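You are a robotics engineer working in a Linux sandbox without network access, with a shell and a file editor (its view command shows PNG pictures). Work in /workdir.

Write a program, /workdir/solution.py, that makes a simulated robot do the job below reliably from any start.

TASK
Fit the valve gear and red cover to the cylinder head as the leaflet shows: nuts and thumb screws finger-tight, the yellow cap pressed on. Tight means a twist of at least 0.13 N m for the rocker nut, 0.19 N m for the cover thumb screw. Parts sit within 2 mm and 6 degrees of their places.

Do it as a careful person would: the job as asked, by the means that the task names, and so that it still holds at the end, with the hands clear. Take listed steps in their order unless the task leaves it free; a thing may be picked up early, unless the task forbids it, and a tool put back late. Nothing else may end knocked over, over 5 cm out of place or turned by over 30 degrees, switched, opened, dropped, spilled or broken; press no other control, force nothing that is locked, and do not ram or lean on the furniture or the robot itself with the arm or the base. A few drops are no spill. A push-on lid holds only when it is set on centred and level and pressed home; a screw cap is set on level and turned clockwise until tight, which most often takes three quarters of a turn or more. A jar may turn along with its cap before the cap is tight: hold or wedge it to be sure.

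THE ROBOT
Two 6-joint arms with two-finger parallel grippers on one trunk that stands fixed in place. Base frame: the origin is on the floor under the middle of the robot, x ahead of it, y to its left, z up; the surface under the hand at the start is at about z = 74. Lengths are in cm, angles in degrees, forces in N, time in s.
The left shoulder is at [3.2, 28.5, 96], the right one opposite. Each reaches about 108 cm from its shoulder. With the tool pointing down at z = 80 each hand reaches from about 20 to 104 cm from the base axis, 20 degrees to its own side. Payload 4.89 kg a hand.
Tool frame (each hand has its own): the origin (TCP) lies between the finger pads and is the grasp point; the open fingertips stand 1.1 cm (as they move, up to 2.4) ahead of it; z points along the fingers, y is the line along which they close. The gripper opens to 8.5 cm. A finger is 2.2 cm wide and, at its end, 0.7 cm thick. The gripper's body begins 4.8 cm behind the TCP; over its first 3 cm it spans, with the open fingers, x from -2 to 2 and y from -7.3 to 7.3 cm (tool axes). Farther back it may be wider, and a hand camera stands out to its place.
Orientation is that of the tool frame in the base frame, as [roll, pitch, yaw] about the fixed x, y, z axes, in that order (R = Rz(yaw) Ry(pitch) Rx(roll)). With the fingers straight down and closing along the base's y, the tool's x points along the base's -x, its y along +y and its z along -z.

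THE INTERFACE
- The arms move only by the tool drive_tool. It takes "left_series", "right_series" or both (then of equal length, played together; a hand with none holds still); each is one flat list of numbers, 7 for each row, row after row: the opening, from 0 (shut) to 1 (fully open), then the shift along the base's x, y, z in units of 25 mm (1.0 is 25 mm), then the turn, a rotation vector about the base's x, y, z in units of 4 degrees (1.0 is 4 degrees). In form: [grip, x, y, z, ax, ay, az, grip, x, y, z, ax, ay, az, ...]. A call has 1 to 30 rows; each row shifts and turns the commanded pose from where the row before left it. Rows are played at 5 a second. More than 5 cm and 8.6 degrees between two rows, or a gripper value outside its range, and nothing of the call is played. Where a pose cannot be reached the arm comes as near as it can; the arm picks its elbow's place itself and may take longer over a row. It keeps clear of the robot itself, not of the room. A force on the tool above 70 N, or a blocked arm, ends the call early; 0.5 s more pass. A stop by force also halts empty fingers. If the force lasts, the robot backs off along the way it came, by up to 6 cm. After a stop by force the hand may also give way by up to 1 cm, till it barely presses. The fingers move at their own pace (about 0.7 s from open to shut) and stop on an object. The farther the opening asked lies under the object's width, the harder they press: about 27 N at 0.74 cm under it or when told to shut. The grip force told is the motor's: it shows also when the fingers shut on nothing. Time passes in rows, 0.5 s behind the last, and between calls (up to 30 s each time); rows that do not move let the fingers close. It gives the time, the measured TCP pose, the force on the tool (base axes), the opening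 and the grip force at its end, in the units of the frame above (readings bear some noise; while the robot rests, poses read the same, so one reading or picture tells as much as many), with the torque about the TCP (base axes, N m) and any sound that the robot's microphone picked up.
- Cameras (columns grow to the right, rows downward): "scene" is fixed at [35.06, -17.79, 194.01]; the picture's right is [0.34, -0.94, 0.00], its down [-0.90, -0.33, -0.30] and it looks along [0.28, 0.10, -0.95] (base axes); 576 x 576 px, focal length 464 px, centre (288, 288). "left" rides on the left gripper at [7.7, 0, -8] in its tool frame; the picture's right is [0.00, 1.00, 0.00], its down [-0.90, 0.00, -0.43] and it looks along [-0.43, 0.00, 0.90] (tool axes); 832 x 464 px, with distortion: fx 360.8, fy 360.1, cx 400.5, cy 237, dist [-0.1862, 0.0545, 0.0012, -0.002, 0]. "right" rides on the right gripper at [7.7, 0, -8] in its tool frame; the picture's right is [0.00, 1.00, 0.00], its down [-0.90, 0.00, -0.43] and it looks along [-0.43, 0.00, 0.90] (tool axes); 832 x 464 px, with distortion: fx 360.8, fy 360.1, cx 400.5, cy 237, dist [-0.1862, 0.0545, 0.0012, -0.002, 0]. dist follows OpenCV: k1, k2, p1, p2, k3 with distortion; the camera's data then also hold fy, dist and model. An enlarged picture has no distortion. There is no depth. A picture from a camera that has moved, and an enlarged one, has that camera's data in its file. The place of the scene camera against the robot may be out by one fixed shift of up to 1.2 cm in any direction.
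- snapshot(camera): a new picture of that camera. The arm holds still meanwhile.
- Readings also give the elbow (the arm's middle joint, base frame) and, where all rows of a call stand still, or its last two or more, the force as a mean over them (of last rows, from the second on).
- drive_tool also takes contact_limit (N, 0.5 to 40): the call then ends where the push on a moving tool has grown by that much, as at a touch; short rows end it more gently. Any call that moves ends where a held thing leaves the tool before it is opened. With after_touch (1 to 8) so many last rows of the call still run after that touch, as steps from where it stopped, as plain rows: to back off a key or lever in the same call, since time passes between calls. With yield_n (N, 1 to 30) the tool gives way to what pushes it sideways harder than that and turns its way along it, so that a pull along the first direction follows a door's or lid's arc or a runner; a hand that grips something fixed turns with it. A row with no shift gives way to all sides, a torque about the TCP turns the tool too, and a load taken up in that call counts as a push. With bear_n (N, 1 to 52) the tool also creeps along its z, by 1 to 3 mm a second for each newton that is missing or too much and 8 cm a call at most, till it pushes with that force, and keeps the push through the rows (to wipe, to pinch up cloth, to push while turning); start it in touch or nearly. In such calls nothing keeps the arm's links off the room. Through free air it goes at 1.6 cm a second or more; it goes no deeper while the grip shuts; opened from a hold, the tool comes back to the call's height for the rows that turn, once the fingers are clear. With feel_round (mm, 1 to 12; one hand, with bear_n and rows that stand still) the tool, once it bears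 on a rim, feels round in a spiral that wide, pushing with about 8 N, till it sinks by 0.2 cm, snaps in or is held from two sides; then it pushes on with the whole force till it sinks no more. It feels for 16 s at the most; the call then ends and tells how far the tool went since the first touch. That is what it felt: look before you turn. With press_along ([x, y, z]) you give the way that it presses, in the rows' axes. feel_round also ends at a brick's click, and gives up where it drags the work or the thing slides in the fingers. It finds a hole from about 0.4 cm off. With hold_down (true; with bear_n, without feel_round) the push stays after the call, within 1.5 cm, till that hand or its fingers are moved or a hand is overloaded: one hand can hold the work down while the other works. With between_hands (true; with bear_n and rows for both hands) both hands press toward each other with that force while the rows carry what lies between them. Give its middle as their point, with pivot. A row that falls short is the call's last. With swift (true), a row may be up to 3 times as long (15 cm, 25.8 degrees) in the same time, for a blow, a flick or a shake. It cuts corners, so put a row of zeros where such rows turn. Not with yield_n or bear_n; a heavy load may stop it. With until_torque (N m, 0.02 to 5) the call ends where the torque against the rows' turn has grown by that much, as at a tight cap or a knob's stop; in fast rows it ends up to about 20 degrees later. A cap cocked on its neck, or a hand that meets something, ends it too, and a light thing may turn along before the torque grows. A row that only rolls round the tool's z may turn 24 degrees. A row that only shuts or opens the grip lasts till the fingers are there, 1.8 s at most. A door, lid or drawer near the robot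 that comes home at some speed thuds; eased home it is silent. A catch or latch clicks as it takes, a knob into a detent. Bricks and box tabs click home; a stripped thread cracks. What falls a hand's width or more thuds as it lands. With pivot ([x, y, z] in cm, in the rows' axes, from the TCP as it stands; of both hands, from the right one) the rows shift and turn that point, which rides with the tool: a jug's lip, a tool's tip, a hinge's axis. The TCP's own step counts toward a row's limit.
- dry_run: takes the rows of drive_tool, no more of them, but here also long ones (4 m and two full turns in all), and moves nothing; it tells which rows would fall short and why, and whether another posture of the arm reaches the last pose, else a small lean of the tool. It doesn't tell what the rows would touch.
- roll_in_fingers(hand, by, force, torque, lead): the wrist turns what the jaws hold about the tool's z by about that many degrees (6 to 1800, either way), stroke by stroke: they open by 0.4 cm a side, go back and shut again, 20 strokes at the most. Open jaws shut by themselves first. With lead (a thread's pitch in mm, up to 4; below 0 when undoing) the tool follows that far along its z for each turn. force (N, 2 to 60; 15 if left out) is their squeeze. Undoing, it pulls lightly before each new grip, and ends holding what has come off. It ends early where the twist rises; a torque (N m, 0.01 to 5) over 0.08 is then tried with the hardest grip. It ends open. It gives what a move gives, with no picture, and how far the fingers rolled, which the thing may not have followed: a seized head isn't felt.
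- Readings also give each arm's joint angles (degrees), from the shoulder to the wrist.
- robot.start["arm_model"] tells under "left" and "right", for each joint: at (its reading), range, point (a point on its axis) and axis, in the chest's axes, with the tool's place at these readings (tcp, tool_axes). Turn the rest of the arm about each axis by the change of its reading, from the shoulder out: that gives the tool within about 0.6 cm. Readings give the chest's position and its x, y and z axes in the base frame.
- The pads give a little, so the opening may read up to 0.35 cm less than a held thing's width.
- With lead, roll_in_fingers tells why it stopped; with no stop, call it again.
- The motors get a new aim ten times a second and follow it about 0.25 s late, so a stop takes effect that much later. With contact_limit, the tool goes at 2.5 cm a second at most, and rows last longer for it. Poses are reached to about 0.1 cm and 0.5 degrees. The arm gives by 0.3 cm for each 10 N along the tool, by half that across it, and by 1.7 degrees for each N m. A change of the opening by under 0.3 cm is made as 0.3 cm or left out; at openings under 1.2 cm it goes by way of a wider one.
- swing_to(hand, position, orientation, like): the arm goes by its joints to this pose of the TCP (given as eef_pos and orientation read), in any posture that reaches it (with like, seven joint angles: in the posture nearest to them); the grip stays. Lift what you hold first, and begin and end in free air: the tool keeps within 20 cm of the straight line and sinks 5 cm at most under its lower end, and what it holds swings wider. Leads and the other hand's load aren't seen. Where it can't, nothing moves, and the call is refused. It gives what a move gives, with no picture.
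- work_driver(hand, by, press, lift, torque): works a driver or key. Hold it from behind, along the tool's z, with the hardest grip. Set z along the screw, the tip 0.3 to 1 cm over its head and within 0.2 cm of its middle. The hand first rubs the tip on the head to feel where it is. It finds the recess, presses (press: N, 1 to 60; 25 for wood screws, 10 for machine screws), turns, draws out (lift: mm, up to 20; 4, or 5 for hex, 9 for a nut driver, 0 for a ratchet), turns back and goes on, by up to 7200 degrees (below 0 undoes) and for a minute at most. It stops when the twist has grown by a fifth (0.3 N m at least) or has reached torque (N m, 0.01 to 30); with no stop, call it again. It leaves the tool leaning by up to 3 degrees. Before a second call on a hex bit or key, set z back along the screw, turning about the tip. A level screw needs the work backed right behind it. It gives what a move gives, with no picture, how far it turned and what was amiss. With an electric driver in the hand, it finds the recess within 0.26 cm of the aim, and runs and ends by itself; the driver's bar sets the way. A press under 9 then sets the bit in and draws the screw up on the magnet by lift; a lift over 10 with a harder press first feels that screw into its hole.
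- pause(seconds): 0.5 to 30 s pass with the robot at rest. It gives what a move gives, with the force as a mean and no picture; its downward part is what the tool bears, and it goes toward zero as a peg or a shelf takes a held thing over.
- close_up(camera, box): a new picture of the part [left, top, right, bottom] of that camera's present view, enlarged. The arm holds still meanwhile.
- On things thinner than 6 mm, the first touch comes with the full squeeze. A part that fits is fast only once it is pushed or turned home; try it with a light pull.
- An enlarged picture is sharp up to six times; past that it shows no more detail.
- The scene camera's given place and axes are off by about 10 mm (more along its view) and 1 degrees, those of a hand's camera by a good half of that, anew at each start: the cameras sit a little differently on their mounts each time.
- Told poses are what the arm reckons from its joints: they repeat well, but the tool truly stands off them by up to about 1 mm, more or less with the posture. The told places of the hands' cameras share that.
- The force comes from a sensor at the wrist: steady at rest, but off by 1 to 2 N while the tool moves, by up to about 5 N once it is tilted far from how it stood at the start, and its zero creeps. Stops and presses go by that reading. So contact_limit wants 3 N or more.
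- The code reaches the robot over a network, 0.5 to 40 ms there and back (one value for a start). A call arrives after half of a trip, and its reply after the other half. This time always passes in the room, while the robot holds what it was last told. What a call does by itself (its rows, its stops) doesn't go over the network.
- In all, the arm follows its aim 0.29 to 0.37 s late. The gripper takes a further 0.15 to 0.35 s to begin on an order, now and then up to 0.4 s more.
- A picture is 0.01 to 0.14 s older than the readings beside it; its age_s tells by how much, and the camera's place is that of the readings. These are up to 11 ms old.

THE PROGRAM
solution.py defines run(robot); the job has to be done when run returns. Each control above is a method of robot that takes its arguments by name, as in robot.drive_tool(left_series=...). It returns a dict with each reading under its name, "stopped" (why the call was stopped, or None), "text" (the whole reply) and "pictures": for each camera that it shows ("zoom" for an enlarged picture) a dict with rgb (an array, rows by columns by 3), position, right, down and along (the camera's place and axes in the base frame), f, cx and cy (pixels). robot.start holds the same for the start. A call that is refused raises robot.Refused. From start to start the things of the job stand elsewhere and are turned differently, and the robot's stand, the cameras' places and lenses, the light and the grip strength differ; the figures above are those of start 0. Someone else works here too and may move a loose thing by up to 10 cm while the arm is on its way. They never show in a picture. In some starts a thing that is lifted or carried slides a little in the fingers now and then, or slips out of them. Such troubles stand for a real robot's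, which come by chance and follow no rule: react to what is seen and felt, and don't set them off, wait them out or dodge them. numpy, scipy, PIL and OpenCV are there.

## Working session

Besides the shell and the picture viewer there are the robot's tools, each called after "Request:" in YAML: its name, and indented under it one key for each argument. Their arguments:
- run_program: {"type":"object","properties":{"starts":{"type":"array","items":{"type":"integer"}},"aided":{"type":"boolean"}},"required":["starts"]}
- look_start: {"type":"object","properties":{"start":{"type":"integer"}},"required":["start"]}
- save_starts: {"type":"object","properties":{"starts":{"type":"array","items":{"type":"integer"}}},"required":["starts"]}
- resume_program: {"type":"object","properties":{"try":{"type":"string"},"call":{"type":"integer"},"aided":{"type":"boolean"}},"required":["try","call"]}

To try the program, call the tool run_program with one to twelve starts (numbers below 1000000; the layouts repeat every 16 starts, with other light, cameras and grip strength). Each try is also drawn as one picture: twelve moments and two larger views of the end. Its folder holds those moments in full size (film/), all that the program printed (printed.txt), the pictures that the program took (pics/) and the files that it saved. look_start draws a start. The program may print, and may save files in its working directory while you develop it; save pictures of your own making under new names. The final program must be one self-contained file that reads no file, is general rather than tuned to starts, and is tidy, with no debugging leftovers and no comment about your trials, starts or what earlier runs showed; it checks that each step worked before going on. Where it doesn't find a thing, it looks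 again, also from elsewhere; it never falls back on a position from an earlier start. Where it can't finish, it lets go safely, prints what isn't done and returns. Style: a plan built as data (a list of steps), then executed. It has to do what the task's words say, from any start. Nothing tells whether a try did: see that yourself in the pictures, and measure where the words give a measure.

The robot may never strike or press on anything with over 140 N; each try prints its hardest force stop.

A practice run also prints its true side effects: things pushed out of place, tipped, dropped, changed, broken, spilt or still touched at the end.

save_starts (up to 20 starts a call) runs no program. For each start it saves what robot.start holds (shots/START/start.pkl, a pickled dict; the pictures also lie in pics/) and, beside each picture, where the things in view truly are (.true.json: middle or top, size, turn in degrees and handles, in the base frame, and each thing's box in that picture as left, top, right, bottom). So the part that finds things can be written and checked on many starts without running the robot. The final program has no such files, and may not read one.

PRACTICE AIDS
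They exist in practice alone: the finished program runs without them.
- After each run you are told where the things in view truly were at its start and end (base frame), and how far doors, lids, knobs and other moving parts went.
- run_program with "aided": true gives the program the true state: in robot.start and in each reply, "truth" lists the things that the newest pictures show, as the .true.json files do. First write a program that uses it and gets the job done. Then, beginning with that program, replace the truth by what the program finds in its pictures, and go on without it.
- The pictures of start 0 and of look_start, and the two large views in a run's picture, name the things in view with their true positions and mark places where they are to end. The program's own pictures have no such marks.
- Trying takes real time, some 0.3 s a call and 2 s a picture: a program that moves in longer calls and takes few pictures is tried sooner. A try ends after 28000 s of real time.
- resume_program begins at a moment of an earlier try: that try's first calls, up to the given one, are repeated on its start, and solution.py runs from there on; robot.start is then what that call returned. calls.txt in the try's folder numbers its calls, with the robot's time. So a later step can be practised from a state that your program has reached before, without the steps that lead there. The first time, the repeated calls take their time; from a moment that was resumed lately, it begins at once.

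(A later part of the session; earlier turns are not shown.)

```bash
cd /workdir && ls && wc -l src/*.py && cat mk.sh && cat src/10_geometry.py src/20_shapes.py
```

```text
__pycache__
dev
mk.sh
pics
runs
shots
solution.py
src
start0
view
  100 src/10_geometry.py
  275 src/20_shapes.py
  267 src/30_vision.py
  157 src/40_arm.py
  108 src/50_bench.py
  144 src/60_robot.py
  114 src/70_planning.py
  278 src/80_fitter.py
 1443 total
#!/bin/bash
cd /workdir; cat src/[0-9]*.py "$@" > solution.py; python -m py_compile solution.py && echo ok
"""Fit the valve gear, the red cover and the yellow cap to the cylinder head.

Everything is found by matching edge models to the pictures of the hand cameras, which are first
calibrated on the head itself. Lengths are in cm, angles in degrees, forces in N, twists in N m.
"""
from copy import copy
from dataclasses import dataclass, replace
from functools import cache
from itertools import product
from typing import Callable

import cv2
import numpy as np
from scipy.ndimage import gaussian_filter
from scipy.optimize import least_squares
from scipy.spatial import ConvexHull
from scipy.spatial.transform import Rotation

TABLE = 74.0
X, Y, Z = np.eye(3)


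class Trouble(Exception):
    """Something did not work out; the text says what."""


# ---------------------------------------------------------------- geometry

def turn(vector):
    """The rotation matrix for a rotation vector in degrees."""
    return Rotation.from_rotvec(np.array(vector, float), degrees=True).as_matrix()


def turn_vector(matrix):
    return Rotation.from_matrix(matrix).as_rotvec(degrees=True)


def unit(vector):
    return vector / np.linalg.norm(vector)


def angle_between(a, b):
    return np.degrees(np.arctan2(np.linalg.norm(np.cross(a, b)), a @ b))


def turn_onto(a, b):
    """The shortest rotation that takes direction a to direction b."""
    return turn(unit(np.cross(a, b) + 1e-12) * angle_between(a, b))


def wrap(angle, period=360):
    return (angle + period / 2) % period - period / 2


def grid(*axes):
    return np.stack(np.meshgrid(*axes, indexing="ij"), -1).reshape(-1, len(axes))


def span(low, high, step):
    """Evenly spaced values from low to high, at most step apart."""
    return np.linspace(low, high, int(np.ceil((high - low) / step - 1e-6)) + 1)


class Pose:
    """A frame with origin p and axes R; @ composes frames and carries points."""

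    def __init__(self, p=(0, 0, 0), R=np.eye(3)):
        self.p, self.R = np.array(p, float), R

    def __matmul__(self, other):
        if isinstance(other, Pose):
            return Pose(self @ other.p, self.R @ other.R)
        return np.asarray(other) @ self.R.T + self.p

    def inverse(self):
        return Pose(-self.p @ self.R, self.R.T)

    def shifted(self, shift):
        return Pose(self.p + shift, self.R)

    def raised(self, height):
        return self.shifted(height * Z)

    def turned(self, matrix, about):
        return Pose(about + matrix @ (self.p - about), matrix @ self.R)

    @property
    def axis(self):
        return self.R[:, 2]

    @property
    def yaw(self):
        return np.degrees(np.arctan2(-self.R[0, 1], self.R[1, 1]))


def pointing_down(yaw, tilt=0):
    """Tool axes; yaw 0 has the camera on the robot's side, tilt swings the fingers toward it."""
    return turn(yaw * Z) @ turn(tilt * Y) @ np.diag([-1.0, 1, -1])


# ---------------------------------------------------------------- what the things look like
# An edge sample is a row of: point, tangent, the normals of the two faces that meet there (it
# shows if either faces the camera), and for the rim of a round body its radius and bearing.

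MAT, GREY, WARM, RED, DARK, OTHER = 1, 2, 4, 8, 16, 32      # tints; warm are brass, wood and yellow


def edge_rows(points, tangents, face, wall):
    """Samples of a level edge on a top (face 1) or bottom (-1), with an outer wall or without."""
    faces = np.tile(face * Z, (len(points), 1))
    walls = np.cross(tangents, Z) if wall else faces
    return np.c_[points, tangents, faces, walls, np.zeros((len(points), 2))]


def circle(radius, z, at=(0, 0), face=1, wall=False, arc=(0, 360), count=20):
    angles = np.radians(arc[0] + (arc[1] - arc[0]) * (np.arange(count) + 0.5) / count)
    outward = np.c_[np.cos(angles), np.sin(angles), np.zeros(count)]
    return edge_rows([*at, z] + radius * outward, np.cross(Z, outward), face, wall)


def line(a, b, face=1, wall=False, count=10):
    a, b = np.array(a, float), np.array(b, float)
    points = a + (b - a) * (np.arange(count)[:, None] + 0.5) / count
    return edge_rows(points, np.tile(unit(b - a), (count, 1)), face, wall)


def polygon(corners, z, face=1, wall=False, spacing=0.25):
    return np.vstack([line([*a, z], [*b, z], face, wall, round(np.hypot(*np.subtract(b, a)) / spacing))
                      for a, b in zip(corners, np.roll(corners, -1, 0))])


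def rectangle(x, y):
    return [(x, -y), (x, y), (-x, y), (-x, -y)]


def hexagon(flat):
    return [(turn((30 + 60 * k) * Z) @ X)[:2] * flat / np.cos(np.pi / 6) for k in range(6)]


def round_rim(radius, heights, bearings=(0, 180)):
    """The outline of a round body about the z axis: both sides of a barrel, or a ball's end."""
    return np.array([[0, 0, z, *Z, *X, *-X, radius, np.radians(bearing)]
                     for z in heights for bearing in bearings])


def box(x, y, z):
    return grid(x, y, z).astype(float)


def drum(radius, z, at=(0, 0)):
    return np.vstack([circle(radius, height, at, arc=(-22.5, 337.5), count=8)[:, :3] for height in z])


@dataclass(eq=False)
class Pinch:
    """A place where the fingers can hold a shape."""
    height: float                       # on the shape's z axis
    width: float
    drop: float                         # how far the fingertips may reach below it
    bearings: range = range(0, 360, 15)


@dataclass(eq=False)
class Shape:
    name: str
    edges: np.ndarray
    solids: list                        # the corner points of convex pieces
    tints: dict                         # tint -> points that show it; it is sought by the first
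    mark: float = 0.0                   # the height of the point that it is sought and turned by
    rests: tuple = ((np.eye(3), 0.0),)  # the ways it lies: axes, and the mark's height over the table
    symmetry: float = 360               # the turn about z after which it looks the same; 0 if round
    swing: float = 180                  # how far it may stand turned from the robot's heading
    fair: float = 0.8                   # how well its edges match when it is seen as usual
    pinches: tuple = ()

    @property
    def radius(self):
        return np.linalg.norm(self.edges[:, :3] - self.mark * Z, axis=1).max()


@dataclass(eq=False)
class Thing:
    shape: Shape
    pose: Pose
    score: float = 0.0
    seat: Pose = None                   # its place on the head, once it is fitted

    @property
    def point(self):
        return self.pose @ (self.shape.mark * Z)

    @property
    def corners(self):
        return self.pose @ np.vstack(self.shape.solids)

    @property
    def upright(self):
        return self.pose.axis[2] > 0.99

    def moved(self, pose):
        return replace(self, pose=pose)


STATIONS = (-7.2, -2.4, 2.4, 7.2)       # along the head, whose frame lies in the middle of its deck
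BOSSES = (-9.6, 9.6)
HOLE_X, STUD_X, VALVE_X = -2.8, -0.4, 3.2
DECK, STUD_TOP, BOSS_TOP = 5.8, 5.84, 1.21

HEAD = Shape(
    "cylinder head",
    edges=np.vstack(
        [rows for y in STATIONS for rows in (
            circle(0.635, 0, (HOLE_X, y)), circle(0.428, -0.19, (HOLE_X, y), count=14),
            circle(0.34, STUD_TOP, (STUD_X, y), count=14),
            circle(1.255, 2.165, (VALVE_X, y), count=32), circle(0.313, 2.67, (VALVE_X, y), count=10))]
        + [rows for y in BOSSES for rows in (
            circle(0.805, BOSS_TOP, (0, y)), circle(0.683, BOSS_TOP, (0, y)), circle(0.307, 0.81, (0, y), count=10))]
        + [polygon(rectangle(6.4, 12), 0, spacing=0.55)]),
    solids=[box((-7.2, 7.2), (-12.8, 12.8), (-DECK, 0)), box((-4.5, 4.5), (-15.3, 15.3), (-DECK, -4.6))]
    + [solid for y in STATIONS for solid in (
        drum(0.4, (0, STUD_TOP), (STUD_X, y)), drum(0.95, (0, 2.5), (STUD_X, y)), drum(1.3, (0, 2.7), (VALVE_X, y)))]
    + [drum(0.8, (0, BOSS_TOP), (0, y)) for y in BOSSES],
    tints={GREY: grid((-6, -3, 0, 3, 6), span(-11.5, 11.5, 3), [0])}, swing=45, rests=((np.eye(3), DECK),))

LEAFLET = Shape(
    "leaflet",
    edges=np.vstack([line((0, -21, 0.2), (0, 21, 0.2), count=60)]
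                    + [line((0, y, 0.2), (9, y, 15.8), count=20) for y in (-21, 21)]),
    solids=[box((1.5 * k, 30 - 1.5 * k), (-21, 21), (0, 2.6 * (k + 1))) for k in range(10)],
    tints={GREY: grid([0.35], span(-20, 20, 2), [0.8]), MAT: grid([-1.5], span(-20, 20, 2), [0])}, swing=45)

BLOCK_HOLES = (-10, -6, -2, 2, 6, 10)
BLOCK = Shape(
    "pushrod block",
    edges=np.vstack([polygon(rectangle(2.8, 12.15), 3.14, spacing=0.6)]
                    + [circle(0.47, 3.14, (0, y), count=6) for y in BLOCK_HOLES]),
    solids=[box((-2.8, 2.8), (-12.15, 12.15), (0, 3.14))],
    tints={WARM: grid((-2, 2), span(-11, 11, 2), [3.14])}, mark=3.14, rests=((np.eye(3), 3.14),), symmetry=180)

PUSHROD = Shape(
    "pushrod",
    edges=np.vstack([round_rim(0.4, span(0.5, 6.7, 0.25)), round_rim(0.4, [6.8], span(15, 165, 15)),
                     round_rim(0.4, [0.4], span(195, 345, 15))]),
    solids=[drum(0.4, (1.8 * k, 1.8 * k + 1.8)) for k in range(4)],
    tints={GREY: grid([0], [0], span(0.5, 6.7, 0.5))},
    mark=6.2, rests=((turn(90 * Y), 0.4),), symmetry=0, fair=0.5, pinches=(Pinch(6.2, 0.8, 0.9),))

ROCKER = Shape(
    "rocker",
    edges=np.vstack(
        [circle(1.1, 1.5, count=28), circle(0.435, 1.5, count=28), circle(0.35, 1.28, (-2.4, 0), count=10),
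         circle(0.73, 1.07, (-2.4, 0), arc=(100, 260), count=10), circle(0.73, 1.07, (3.6, 0), arc=(-80, 80), count=10)]
        + [rows for side in (-1, 1) for rows in (
            line((-2.4, 0.73 * side, 1.07), (-1.0, 0.9 * side, 1.07), count=6),
            line((3.6, 0.73 * side, 1.07), (1.0, 0.95 * side, 1.07), count=10))]),
    solids=[drum(1.2, (0, 1.5)), box((-3.2, 4.4), (-0.9, 0.9), (0, 1.2))],
    tints={GREY: grid((-1.6, 1.6, 2.4, 3.2), (-0.3, 0.3), [1.07])},
    mark=0.85, rests=((np.eye(3), 0.85),), pinches=(Pinch(0.85, 2.4, 0.6, range(90, 360, 180)),))

COLLAR = Shape(
    "collar",
    edges=np.vstack([circle(1.0, 0.91, wall=True, count=28), circle(0.56, 1.0), circle(0.45, 0.87),
                     circle(1.0, 0.09, face=-1, wall=True, count=28), round_rim(1.0, (0.25, 0.5, 0.75))]),
    solids=[drum(1.0, (0, 1.0))],
    tints={WARM: circle(0.76, 0.95, count=12)[:, :3]},
    mark=0.6, rests=((np.eye(3), 0.6),), symmetry=0, pinches=(Pinch(0.6, 2.0, 0.38),))

NUT = Shape(
    "nut",
    edges=np.vstack([polygon(hexagon(0.85), 1.3, wall=True), polygon(hexagon(0.767), 1.4),
                     circle(0.427, 1.4, count=36)]),
    solids=[drum(0.95, (0, 1.4))],
    tints={GREY: circle(0.62, 1.4, count=12)[:, :3]},
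    mark=0.8, rests=((np.eye(3), 0.8),), symmetry=60, pinches=(Pinch(0.8, 1.7, 0.55, range(0, 360, 60)),))

COVER = Shape(
    "cover",
    edges=np.vstack(
        [circle(1.55, 9.8, count=28), circle(1.28, 9.8, count=28), polygon(rectangle(5.68, 11.1), 7.05, spacing=0.9)]
        + [rows for y in BOSSES for rows in (
            circle(0.94, 7.5, (0, y), count=14), circle(0.586, 7.5, (0, y), count=14), circle(0.32, 7.18, (0, y), count=10))]
        + [line((side * x + rim, -8, 7.37), (side * x + rim, 8, 7.37), count=12)
           for side, x, rim in product((-1, 1), (2.8, 3.6, 4.4), (-0.135, 0.135))]),
    solids=[box((-5.8, 5.8), (-11.2, 11.2), (0, 7.4)), drum(1.65, (0, 9.8))],
    tints={RED: grid((-2, 2, -5.1, 5.1), span(-9, 9, 3), [7.3])},
    mark=8.7, rests=((np.eye(3), 8.7),), symmetry=180, pinches=(Pinch(8.7, 3.3, 1.1),))

SCREW = Shape(
    "thumb screw",
    edges=np.vstack([round_rim(0.275, span(0.7, 7.0, 0.25)), round_rim(1.36, span(7.9, 8.75, 0.17)),
                     round_rim(0.15, [0.17], span(210, 330, 30)),
                     circle(1.33, 8.9, wall=True, count=24), circle(1.33, 7.75, face=-1, wall=True, count=24)]),
    solids=[drum(1.4, (7.3, 8.95))] + [drum(0.3, (1.8 * k, 1.8 * k + 1.9)) for k in range(4)],
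    tints={DARK: circle(0.6, 8.33, count=8)[:, :3], MAT: grid([0], (-1, 1), span(-0.5, 5.5, 1))},
    mark=8.33, symmetry=0, fair=0.58, pinches=(Pinch(8.33, 2.7, 0.9), Pinch(5.6, 0.55, 0.6)),
    rests=tuple((turn(lean * Y), max(1.38, 0.18 + 8.33 * np.cos(np.radians(lean)))) for lean in (81.7, 93, 104, *range(70, 10, -9))))

CAP = Shape(
    "cap",
    edges=np.vstack([circle(2.1, 1.9, count=40), circle(2.25, 1.75, wall=True, count=40),
                     circle(2.25, 0.0, face=-1, wall=True, count=40), round_rim(2.25, (0.4, 0.9, 1.4))]),
    solids=[drum(2.25, (0, 1.9))],
    tints={WARM: circle(1.4, 1.9, count=12)[:, :3]},
    mark=1.1, rests=((np.eye(3), 1.1),), symmetry=0, pinches=(Pinch(1.1, 4.5, 0.75),))


# ---------------------------------------------------------------- the gripper and what is in its way

def finger_reach(opening):
    """How far the fingertips stand ahead of the TCP."""
    return np.interp(opening, (0, 2.5, 4, 6, 8.5), (2.4, 2.35, 2.2, 1.9, 1.1))


def finger_boxes(opening):
    tip, half = finger_reach(opening), opening / 2
    return [(x, (side * half, side * (half + thick)), (tip - back, tip - front))
            for side in (-1, 1)
            for x, thick, front, back in (((-1.1, 1.1), 0.7, 0, 3.9), ((-1.1, 1.1), 1.4, 0.65, 3.9),
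                                          ((-1.45, 1.45), 3.45, 3.7, 7))]


HAND_BOXES = (((-2.3, 2.3), (-7.5, 7.5), (-10, -4.8)), ((-4.2, 4.2), (-4.2, 4.2), (-17, -10)),
              ((-5.9, -3), (-2, 2), (-12.8, -8.1)), ((3, 10.4), (-1.8, 1.8), (-12.2, -7.6)))


def skin(boxes, step):
    """Points all over the faces of some boxes."""
    faces = []
    for limits in boxes:
        axes = [span(*sorted(pair), step) for pair in limits]
        faces += [grid(*axes[:k], axes[k][[0, -1]], *axes[k + 1:]) for k in range(3)]
    return np.unique(np.vstack(faces).round(3), axis=0)


HAND_SKIN = skin(HAND_BOXES, 1.5)


@cache
def gripper_skin(opening):
    return np.vstack([skin(finger_boxes(opening), 0.75), HAND_SKIN])


class Obstacles:
    """Things as eight-sided columns that stand on the table."""

    def __init__(self, things):
        normals, offsets, tops, bounds = [], [], [], []
        for thing in things:
            sides = circle(1, 0, arc=(thing.pose.yaw - 22.5, thing.pose.yaw + 337.5), count=8)[:, :2]
            for solid in thing.shape.solids:
                corners = thing.pose @ solid
                normals.append(sides)
                offsets.append((corners[:, :2] @ sides.T).max(0))
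                bounds.append([corners.min(0), corners.max(0)])
        self.normals, self.offsets = np.reshape(normals, (-1, 8, 2)), np.reshape(offsets, (-1, 8))
        self.low, self.high = np.reshape(bounds, (-1, 2, 3)).transpose(1, 0, 2)

    def gaps(self, points, most=3.0):
        """Each point's distance from the nearest column (below 0 inside), counted up to most."""
        gaps = np.full(len(points), most)
        if not len(points):
            return gaps
        near = np.all(self.high + most > points.min(0), 1) & np.all((self.low - most < points.max(0))[:, :2], 1)
        for normals, offsets, top in zip(self.normals[near], self.offsets[near], self.high[near, 2]):
            low = np.flatnonzero(points[:, 2] < top + most)
            beside = (points[low, :2] @ normals.T - offsets).max(1)
            gaps[low] = np.minimum(gaps[low], np.maximum(beside, points[low, 2] - top))
        return gaps

    def in_sight(self, points, eye):
        """Which points can be seen from the eye."""
        rays = (eye - points) / (eye[2] - points[:, 2:])
        return np.all([self.gaps(points + rise * rays, 0.1) > 0 for rise in span(0.4, 10, 0.8)], 0)
```

```bash
cd /workdir && cat src/30_vision.py src/40_arm.py
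```

```text
# ---------------------------------------------------------------- seeing
# Places and directions in a picture are complex numbers, column + i row.

class View:
    """An undistorted picture from a hand's camera."""

    def __init__(self, picture, arm):
        self.arm, self.rgb = arm, np.asarray(picture["rgb"])
        self.f, self.centre = picture["f"], complex(picture["cx"], picture["cy"])
        axes = Rotation.from_matrix(np.c_[picture["right"], picture["down"], picture["along"]])
        self.tool = Pose(arm.pose.p, axes.as_matrix() @ CAMERA.R.T)
        self.cache = {}
        self.floor = np.full(self.rgb.shape[:2], 255, np.uint8)     # only what is higher shows at a pixel
        self.floor[3:-3, 3:-3] = 0
        for limits in finger_boxes(arm.opening):
            self.hide(self.tool @ box(*limits), 255, self.f / 80)

    def hide(self, corners, height, border):
        places, _ = self.project(corners)
        hull = cv2.convexHull(np.c_[places.real, places.imag].round().astype(np.int32))
        cover = cv2.fillConvexPoly(np.zeros_like(self.floor), hull, height)
        self.floor = np.maximum(self.floor, cv2.polylines(cover, [hull], True, height, max(1, round(border))))

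    def without(self, things):
        """The same view, less some things and what lies under them."""
        view = copy(self)
        for corners in (thing.pose @ solid for thing in things for solid in thing.shape.solids):
            view.hide(corners, int(corners[:, 2].max() + 1), self.f / 150)
        return view

    @property
    def camera(self):
        return self.tool @ self.arm.mount

    def project(self, points):
        """Where points lie in the picture, and whether they show there."""
        x, y, depth = np.moveaxis(self.camera.inverse() @ points, -1, 0)
        places = self.f * (x + 1j * y) / np.maximum(depth, 1) + self.centre
        return places, lookup(self.floor, places) < points[..., 2]

    def trace(self, edges, axes, origins, camera=None):
        """Places, normals and visibility of a shape's edges, a row for each origin; and px per cm."""
        camera = (camera or self.camera).inverse()
        edges = edges.astype(np.float32)
        points, tangents, face, wall = (edges[:, k:k + 3] @ (camera.R @ axes).T.astype(np.float32) for k in (0, 3, 6, 9))
        heights = np.add.outer(origins[:, 2], edges[:, :3] @ axes[2], dtype=np.float32)
        origins = (camera @ origins).astype(np.float32)
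        x, y, depth = (origins[:, k, None] + points[:, k] for k in range(3))
        depth = np.maximum(depth, 1)
        rays = (x + 1j * y) / depth
        along = tangents[:, 0] + 1j * tangents[:, 1] - rays * tangents[:, 2]
        length = np.abs(along) + 1e-9
        normals = along / length * np.exp(1j * (edges[:, 13] - np.pi / 2)).astype(np.complex64)
        scale = np.float32(self.f) / depth
        places = np.float32(self.f) * rays + np.complex64(self.centre) + edges[:, 12] * scale * normals
        facing = np.minimum(*(origins @ normal.T + (points * normal).sum(1) for normal in (face, wall))) < 0
        return places, normals, facing & (length > 0.15) & (lookup(self.floor, places) < heights), scale

    def level(self, pixels):
        """The picture shrunk by about so many pixels: the factor, its log colours, its edge directions."""
        shrink = 2 ** (max(0, round(2 * np.log2(pixels))) / 2)
        if shrink not in self.cache:
            small = cv2.resize(self.rgb, None, fx=1 / shrink, fy=1 / shrink, interpolation=cv2.INTER_AREA)
            logs = np.log(cv2.GaussianBlur(small.astype(np.float32), (0, 0), 0.7) + 25)
            slope = cv2.Scharr(logs, -1, 1, 0, scale=1 / 32) + 1j * cv2.Scharr(logs, -1, 0, 1, scale=1 / 32)
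            doubled, strength = (slope ** 2).mean(2), (np.abs(slope) ** 2).mean(2)
            real, imag, strength = (cv2.GaussianBlur(part, (0, 0), 0.8) for part in (doubled.real, doubled.imag, strength))
            self.cache[shrink] = logs, (real + 1j * imag) / (strength + 0.025 ** 2)
        return shrink, *self.cache[shrink]

    def chroma(self):
        """Red and blue against green, as logarithms."""
        logs = np.log(cv2.GaussianBlur(self.rgb.astype(np.float32), (0, 0), max(1, self.f / 800)) + 5)
        return logs[..., ::2] - logs[..., 1:2]

    def mat_chroma(self):
        """The commonest colour on the bench in front of the robot."""
        places, shown = self.project(grid(span(45, 80, 0.5), span(-35, 35, 0.5), [TABLE]))
        counts, *bins = np.histogram2d(*lookup(self.chroma(), places[shown]).T, bins=[np.arange(-0.6, 0.6, 0.01)] * 2)
        peak = np.unravel_index(cv2.GaussianBlur(counts, (0, 0), 3).argmax(), counts.shape)
        return np.array([axis[index] + 0.005 for axis, index in zip(bins, peak)])

    def tints(self, points):
        """The tint that shows at each point, judged against the colour of the mat; 0 where it is hidden."""
        if "tints" not in self.cache:
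            red, blue = (self.chroma() - self.arm.mat).transpose(2, 0, 1)
            kinds = [(red > 0.6) & (blue > -0.3), red - blue > 0.38, (blue > 0.35) | (red < -0.3), red + 0.5 * blue > 0.1]
            tints = np.select(kinds, [RED, WARM, OTHER, GREY], MAT).astype(np.uint8)
            green = cv2.GaussianBlur(self.rgb[..., 1], (0, 0), max(1, self.f / 800))
            tints[(tints == GREY) & (green < 0.7 * np.median(green))] |= DARK
            tints[(tints == GREY) & (green > 205)] |= WARM          # glaring brass looks white
            self.cache["tints"] = tints
        places, shown = self.project(points)
        return lookup(self.cache["tints"], places) * shown

    def edge_offsets(self, places, normals, reach):
        """How far along each normal the best edge lies within reach pixels, and how clear it is."""
        shrink, logs, _ = self.level(reach / 5)
        steps = np.arange(-np.ceil(reach / shrink) - 1, np.ceil(reach / shrink) + 1.1, 0.5)
        probes = ((places + 0.5 + 0.5j) / shrink - 0.5 - 0.5j)[:, None] + steps * normals[:, None]
        profile = sum(cv2.remap(logs, strip.real.astype(np.float32), strip.imag.astype(np.float32),
                                cv2.INTER_LINEAR, borderMode=cv2.BORDER_REPLICATE)
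                      for strip in (probes + 1j * side * normals[:, None] for side in (-2, 0, 2))) / 3
        slope = np.linalg.norm(np.diff(np.exp(profile / 2), axis=1), axis=2)
        slope, steps = slope[:, 1:] + slope[:, :-1], steps[1:-1]
        before, here, after = slope[:, :-2], slope[:, 1:-1], slope[:, 2:]
        merit = here * ((here >= before) & (here > after)) * np.exp(-(steps[1:-1] * shrink / reach) ** 2)
        best = np.arange(len(places)), merit.argmax(1)
        vertex = 0.25 * (before - after)[best] / np.minimum((before - 2 * here + after)[best], -1e-6)
        return (steps[1:-1][best[1]] + np.clip(vertex, -0.5, 0.5)) * shrink, np.clip(merit[best] / 0.5, 0, 1) ** 2


def lookup(image, places):
    rows = np.clip(places.imag + 0.5, 0, image.shape[0] - 1).astype(np.int32)
    columns = np.clip(places.real + 0.5, 0, image.shape[1] - 1).astype(np.int32)
    return image[rows, columns]


def match(views, shape, turns, spots, blur):
    """How well a shape agrees with the views, for each turn with its mark at each spot.

    Gives the agreement of the edges and that of the worst matched tint, both from 0 to 1.
    """
    sums = np.zeros((2, 1 + len(shape.tints), len(turns), len(spots)))
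    for view in views:
        shown = np.any([view.project(spots + 0.6 * shape.radius * side)[1] for side in (0 * X, X, Y, -X, -Y)], 0)
        if not shown.any():
            continue
        depth = np.median((view.camera.inverse() @ spots[shown])[:, 2])
        shrink, _, directions = view.level(blur * view.f / max(depth, 1) / 1.2)
        for chunk, (k, axes) in product(np.array_split(np.flatnonzero(shown), 1 + shown.sum() // 1500), enumerate(turns)):
            origins = spots[chunk] - shape.mark * axes[:, 2]
            places, normals, visible, _ = view.trace(shape.edges, axes, origins)
            found = lookup(directions, (places + 0.5 + 0.5j) / shrink - 0.5 - 0.5j)
            sums[:, 0, k, chunk] += ((found * normals.conj() ** 2).real * visible).sum(1), visible.sum(1)
            for row, (tint, probes) in enumerate(shape.tints.items(), 1):
                seen = view.tints(origins[:, None] + probes @ axes.T)
                sums[:, row, k, chunk] += (seen & tint > 0).sum(1), (seen > 0).sum(1)
    return sums[0, 0] / np.maximum(sums[1, 0], 0.4 * len(shape.edges)), (sums[0, 1:] / np.maximum(sums[1, 1:], 1)).min(0)


def refine(views, edges, pose, spread, reaches, mount_spread=None, prior=None):
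    """Fit a pose to the edges in the views; reaches (cm) are the searches from coarse to fine.

    The spread (3 shifts, 3 turns) says how far the pose may lie from the prior. With a
    mount_spread the camera's mount is fitted too, and kept.
    """
    arm, mount = views[0].arm, views[0].arm.mount
    prior = prior or pose
    spread = np.r_[spread, np.zeros(6) if mount_spread is None else mount_spread]
    free = np.flatnonzero(spread)
    state = np.r_[pose.p - prior.p, turn_vector(pose.R @ prior.R.T), np.zeros(6)]

    def traced(values):
        axes, remount = turn(values[3:6]) @ prior.R, Pose(values[6:9], turn(values[9:]))
        return [[part[0] for part in view.trace(edges, axes, prior.p[None] + values[:3], view.camera @ remount)]
                for view in views]

    for reach in reaches:
        here, nudged = traced(state), [traced(state + 0.02 * np.eye(12)[k]) for k in free]
        slopes, offsets, weights, widths = [], [], [], []
        for index, (view, (places, normals, visible, scale)) in enumerate(zip(views, here)):
            if not visible.any():
                continue
            places, normals, scale = places[visible], normals[visible], scale[visible]
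            pixels = max(reach * scale.mean(), 2.0)
            offset, weight = view.edge_offsets(places, normals, pixels)
            moves = np.array([other[index][0][visible] - places for other in nudged]) / 0.02
            slopes.append(((moves * normals.conj()).real / scale).T)
            offsets.append(offset / scale)
            weights.append(weight / (0.025 ** 2 + (0.6 / scale) ** 2))
            widths.append(pixels / scale)
        if not slopes:
            break
        slopes, offsets, weights, widths = map(np.concatenate, (slopes, offsets, weights, widths))
        change = np.zeros(len(free))
        for share in (1, 0.5, 0.33, 0.33):
            trust = weights / (1 + ((offsets - slopes @ change) / (share * widths)) ** 2) ** 2
            change = np.linalg.solve(slopes.T @ (slopes * trust[:, None]) + np.diag(spread[free] ** -2.0),
                                     slopes.T @ (trust * offsets) - state[free] / spread[free] ** 2)
        state[free] += change
    arm.mount = mount @ Pose(state[6:9], turn(state[9:]))
    return Pose(prior.p + state[:3], turn(state[3:6]) @ prior.R)


def sketch(shape, count):
    """The shape with at most so many edge samples."""
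    return replace(shape, edges=shape.edges[np.unique(np.linspace(0, len(shape.edges) - 1, count).astype(int))])


def yaw_step(shape, step):
    """The turn that moves the shape's ends by about one step."""
    return min(15, np.degrees(1.3 * step / shape.radius))


def best_poses(views, shape, turns, spots, step, most):
    """The best few matches among the turns and spots, well apart from each other."""
    edges, tints = match(views, sketch(shape, 90), turns, spots, 0.6 * step)
    scores = edges * (0.3 + 0.7 * tints)
    best, found = scores.max(0), []
    for _ in range(most):
        index = best.argmax()
        axes = turns[scores[:, index].argmax()]
        found.append(Thing(shape, Pose(spots[index] - shape.mark * axes[:, 2], axes), best[index]))
        best[np.linalg.norm(spots - spots[index], axis=1) < 3.5 * step] = -1
    return found


def tint_share(views, tint, points):
    """The share of the views of each point that show this tint there; nan where there is none."""
    seen = np.array([view.tints(points) for view in views])
    with np.errstate(invalid="ignore"):
        return (seen & tint > 0).sum(0) / (seen > 0).sum(0)


def search(views, shape, rest, area, step, most, allowed=None):
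    """The best few matches for a shape that lies in one way somewhere in an area of the table."""
    (axes, height), (xs, ys) = rest, (span(*ends, step) for ends in area)
    spots = grid(xs, ys, [TABLE + height])
    shares = np.nan_to_num(tint_share(views, next(iter(shape.tints)), spots)).reshape(len(xs), len(ys))
    spots = spots[gaussian_filter(shares, 1.8).ravel() > 0.27]
    if allowed:
        spots = spots[allowed(spots)]
    limit = min(shape.swing, shape.symmetry / 2 if abs(axes[2, 2]) > 0.99 else 180)
    turns = [turn(yaw * Z) @ axes for yaw in span(-limit, limit, yaw_step(shape, step))]
    return best_poses(views, shape, turns, spots, step, most) if len(spots) else []


def home_in(views, thing, step, finest, width=3, heights=(0,)):
    """Better a match on ever finer grids around it."""
    while step >= finest:
        turns = [turn(k * yaw_step(thing.shape, step) * Z) @ thing.pose.R for k in range(-2, 3)]
        if not thing.shape.symmetry and abs(thing.pose.axis[2]) > 0.99:
            turns = [thing.pose.R]
        offsets = step * np.arange(-width, width + 1)
        thing = best_poses(views, thing.shape, turns, thing.point + grid(offsets, offsets, heights), step, 1)[0]
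        step, width, heights = step / 2, 3, np.divide(heights, 2)
    return thing


def fit_mount(views, head):
    """Fit the camera's mount and the head's pose to where each view by itself puts the head."""
    arm, marks, sightings = views[0].arm, box((-6, 6), (-12, 12), (0, 3)), []
    for view in views:
        own = home_in([view], head, 0.4, 0.2, 10, (-1.2, 0, 1.2))
        own.pose = refine([view], HEAD.edges, own.pose, (1, 1, 1, 0.7, 0.7, 2), (0.4, 0.3, 0.2, 0.1))
        if judge([view], own)[0] > 0.4:
            sightings.append((view, view.project(own.pose @ marks)[0]))
    if len(sightings) < 5:
        return False

    def misfit(values):
        arm.mount = CAMERA @ Pose(values[:3], turn(values[3:6]))
        head.pose = Pose(values[6:9], turn(values[9] * Z))
        errors = [(view.project(head.pose @ marks)[0] - places) * 250 / view.f for view, places in sightings]
        return np.r_[np.concatenate(errors).view(float), values[:6]]

    misfit(least_squares(misfit, np.r_[np.zeros(6), head.pose.p, head.pose.yaw], loss="soft_l1").x)
    head.pose = refine(views, HEAD.edges, head.pose, (1, 1, 1, 0, 0, 2), (0.2, 0.1, 0.06, 0.04, 0.04), (0.5,) * 6)
    return np.median([judge([view], head)[0] for view in views]) > 0.55


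def judge(views, thing, blur=0.05):
    """How well a thing's edges and tints agree with the views."""
    return [part[0, 0] for part in match(views, thing.shape, [thing.pose.R], thing.point[None], blur)]


# ---------------------------------------------------------------- the arms

CAMERA = Pose((7.7, 0, -8), turn(-25.5 * Y) @ turn(90 * Z))     # as mounted, in the tool frame
PICTURE = np.array([832, 464])
FULL_OPENING = 8.5
BALL = np.array([unit(p) for p in grid(*[(-1, 0, 1)] * 3) if p.any()])


class Arm:
    """One arm with its gripper and its camera."""

    TOOL, WRIST, OFFSET, REACH = 24.2, 10.0, 13.4, 81.3

    def __init__(self, robot, side):
        self.robot, self.side = robot, side
        self.sign = 1 if side == "left" else -1
        chest = Pose(robot.start["chest position"], np.array(robot.start["chest axes"]).T)
        self.shoulder = chest @ robot.start["arm_model"][side]["point"][0]
        self.mount = CAMERA
        self.mat = None                 # the mat's colour in this camera
        self.read(robot.start, retake=True)
        self.asked = min(self.opening, FULL_OPENING)
        self.load = None                # what the hand holds, placed in the tool frame
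        self.pinch = None               # where it holds that

    @property
    def held(self):
        """The load, placed in the base frame."""
        return self.load.moved(self.pose @ self.load.pose)

    def read(self, reply, retake=False):
        """Note the readings of a reply; retake if the call has chosen its own last pose."""
        turned = Rotation.from_euler("xyz", reply[self.side + "_orientation"], degrees=True)
        self.pose = Pose(reply[self.side + "_eef_pos"], turned.as_matrix())
        self.force = np.array(reply[self.side + "_wrist_force"])
        self.moment = np.array(reply[self.side + "_moment"])
        self.opening = reply[self.side + "_grip_width"]
        self.stopped = reply["stopped"]
        retake = retake or np.linalg.norm(turn_vector(self.pose.R @ self.aim.R.T)) > 0.6
        self.aim = self.pose if retake else Pose(self.pose.p, self.aim.R)

    # ---- kinematics

    def wrist(self, p, axis):
        """The centres of the three wrist joints, from the tool back, for a TCP and a tool axis."""
        last = p - self.TOOL * axis
        x, y, _ = last - self.shoulder
        heading = np.arctan2(y, x) + self.sign * np.arcsin(min(1, self.OFFSET / np.hypot(x, y)))
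        across = np.array([-np.sin(heading), np.cos(heading), 0])
        middle = last - self.WRIST * unit(np.cross(axis, across))
        return last, middle, middle + self.sign * self.OFFSET * across

    def roll(self, pose):
        """The angle of the last joint."""
        last, middle, _ = self.wrist(pose.p, pose.axis)
        x, y, _ = (last - middle) @ pose.R
        return np.degrees(np.arctan2(-y, -x))

    def rolled(self, p, axis, roll):
        """The pose with this TCP, tool axis and angle of the last joint."""
        last, middle, _ = self.wrist(p, axis)
        x = turn(-roll * axis) @ unit(middle - last)
        return Pose(p, np.c_[x, np.cross(axis, x), axis])

    def slack(self, pose):
        """How much farther the arm could stretch; below 0 if it cannot take this pose."""
        _, middle, first = self.wrist(pose.p, pose.axis)
        if abs(self.roll(pose)) > 170 or abs(unit(first - middle) @ pose.axis) > 0.92:
            return -1.0
        stretch = np.linalg.norm(first - self.shoulder)
        return min(self.REACH - stretch, stretch - 20)

    def body(self, pose, skin_points):
        """Points all over the gripper and the wrist."""
        return np.vstack([pose @ skin_points] + [joint + 7 * BALL for joint in self.wrist(pose.p, pose.axis)])

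    def between(self, a, b, step):
        """Poses along the straight way from a to b that keep the last joint within its range."""
        rolls = np.array([self.roll(a), self.roll(b)])
        swing = np.hypot(rolls[1] - rolls[0], angle_between(a.axis, b.axis))
        swing = max(swing, np.linalg.norm(turn_vector(b.R @ a.R.T)))
        distance = np.linalg.norm(b.p - a.p)
        count = max(1, int(np.ceil(max(distance / step, (swing + min(swing, 1.5 * distance)) / 7.5))))
        shares = np.arange(1, count + 1) / count
        if swing < 1:
            return [Pose(a.p + share * (b.p - a.p), b.R) for share in shares]
        return [self.rolled(a.p + share * (b.p - a.p), unit(a.axis + share * (b.axis - a.axis)),
                            rolls @ (1 - share, share)) for share in shares]

    # ---- motion

    def drive(self, poses, **options):
        """Go through the poses, one a row. Tells whether the arm got to the end."""
        for first in range(0, len(poses), 30):
            rows, before = [], self.aim if first == 0 else poses[first - 1]
            for pose in poses[first:first + 30]:
                rows += [self.asked / FULL_OPENING, *(pose.p - before.p) / 2.5, *turn_vector(pose.R @ before.R.T) / 4]
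                before = pose
            reply = self.robot.drive_tool(**{self.side + "_series": [float(value) for value in rows]}, **options)
            self.aim = before
            self.read(reply, retake=bool(reply["stopped"]) or "bear_n" in options)
            if self.load and self.opening < self.pinch.width - 0.5 or "left the tool" in (self.stopped or ""):
                dropped, self.load = self.load, None
                raise Trouble(f"the {dropped.shape.name if dropped else 'load'} slipped out of the {self.side} hand")
            if self.stopped:
                return False
        return True

    def move(self, goal, step=4.0, rest=0, **options):
        """Go straight to a pose, step cm a row, and stand still there for some rows."""
        goal = Pose(self.aim.p + np.round(goal.p - self.aim.p, 1), goal.R)
        return self.drive(self.between(self.aim, goal, step) + [goal] * rest, **options)

    def go(self, goal, step=4.0, rest=2, **options):
        """Move through free air."""
        if not self.move(goal, step, rest, **options) or np.linalg.norm(self.pose.p - goal.p) > 1:
            raise Trouble(f"the {self.side} arm did not get through: {self.stopped}")

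    def feel_down(self, goal, step=0.2):
        """Go toward a pose until the hand or its load touches something."""
        return not self.move(goal, step, contact_limit=5)

    def bear(self, force, seconds, **options):
        """Press straight down."""
        self.drive([self.aim] * round(5 * seconds), bear_n=force, press_along=[0.0, 0.0, -1.0], **options)

    def set_opening(self, opening):
        self.asked = float(np.clip(opening, 0, FULL_OPENING))
        self.drive([self.aim])

    # ---- camera

    def aimed(self, point, distance, axes):
        """The pose with these tool axes from which the camera sees the point, clear of the fingers."""
        sight = (Pose(R=axes) @ self.mount) @ (distance * unit(Z - 0.15 * Y))
        return Pose(point - sight, axes)

    def look(self, point=None, size=None):
        """A picture of so many cm around a point, or of all that the camera sees above the fingers."""
        corners = np.array([90, 0, 710, 346])
        if point is not None:
            x, y, depth = (self.pose @ self.mount).inverse() @ point
            square = (x * x + y * y) / depth ** 2
            centre = 360.5 * np.array([x, y]) / depth * (1 - 0.186 * square + 0.0545 * square ** 2) + (400.5, 237)
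            half = PICTURE / 2 * np.clip(360.5 * size / depth / PICTURE[1], 1 / 6, 1)
            centre = np.clip(centre, half, PICTURE - half)
            corners = np.r_[centre - half, centre + half]
        reply = self.robot.close_up(camera=self.side, box=[float(value) for value in corners])
        return View(reply["pictures"]["zoom"], self)



    def look_at(self, thing, margin=1.5):
        low, high = thing.corners.min(0), thing.corners.max(0)
        return self.look((low + high) / 2, np.linalg.norm(high - low) + 2 * margin)
```

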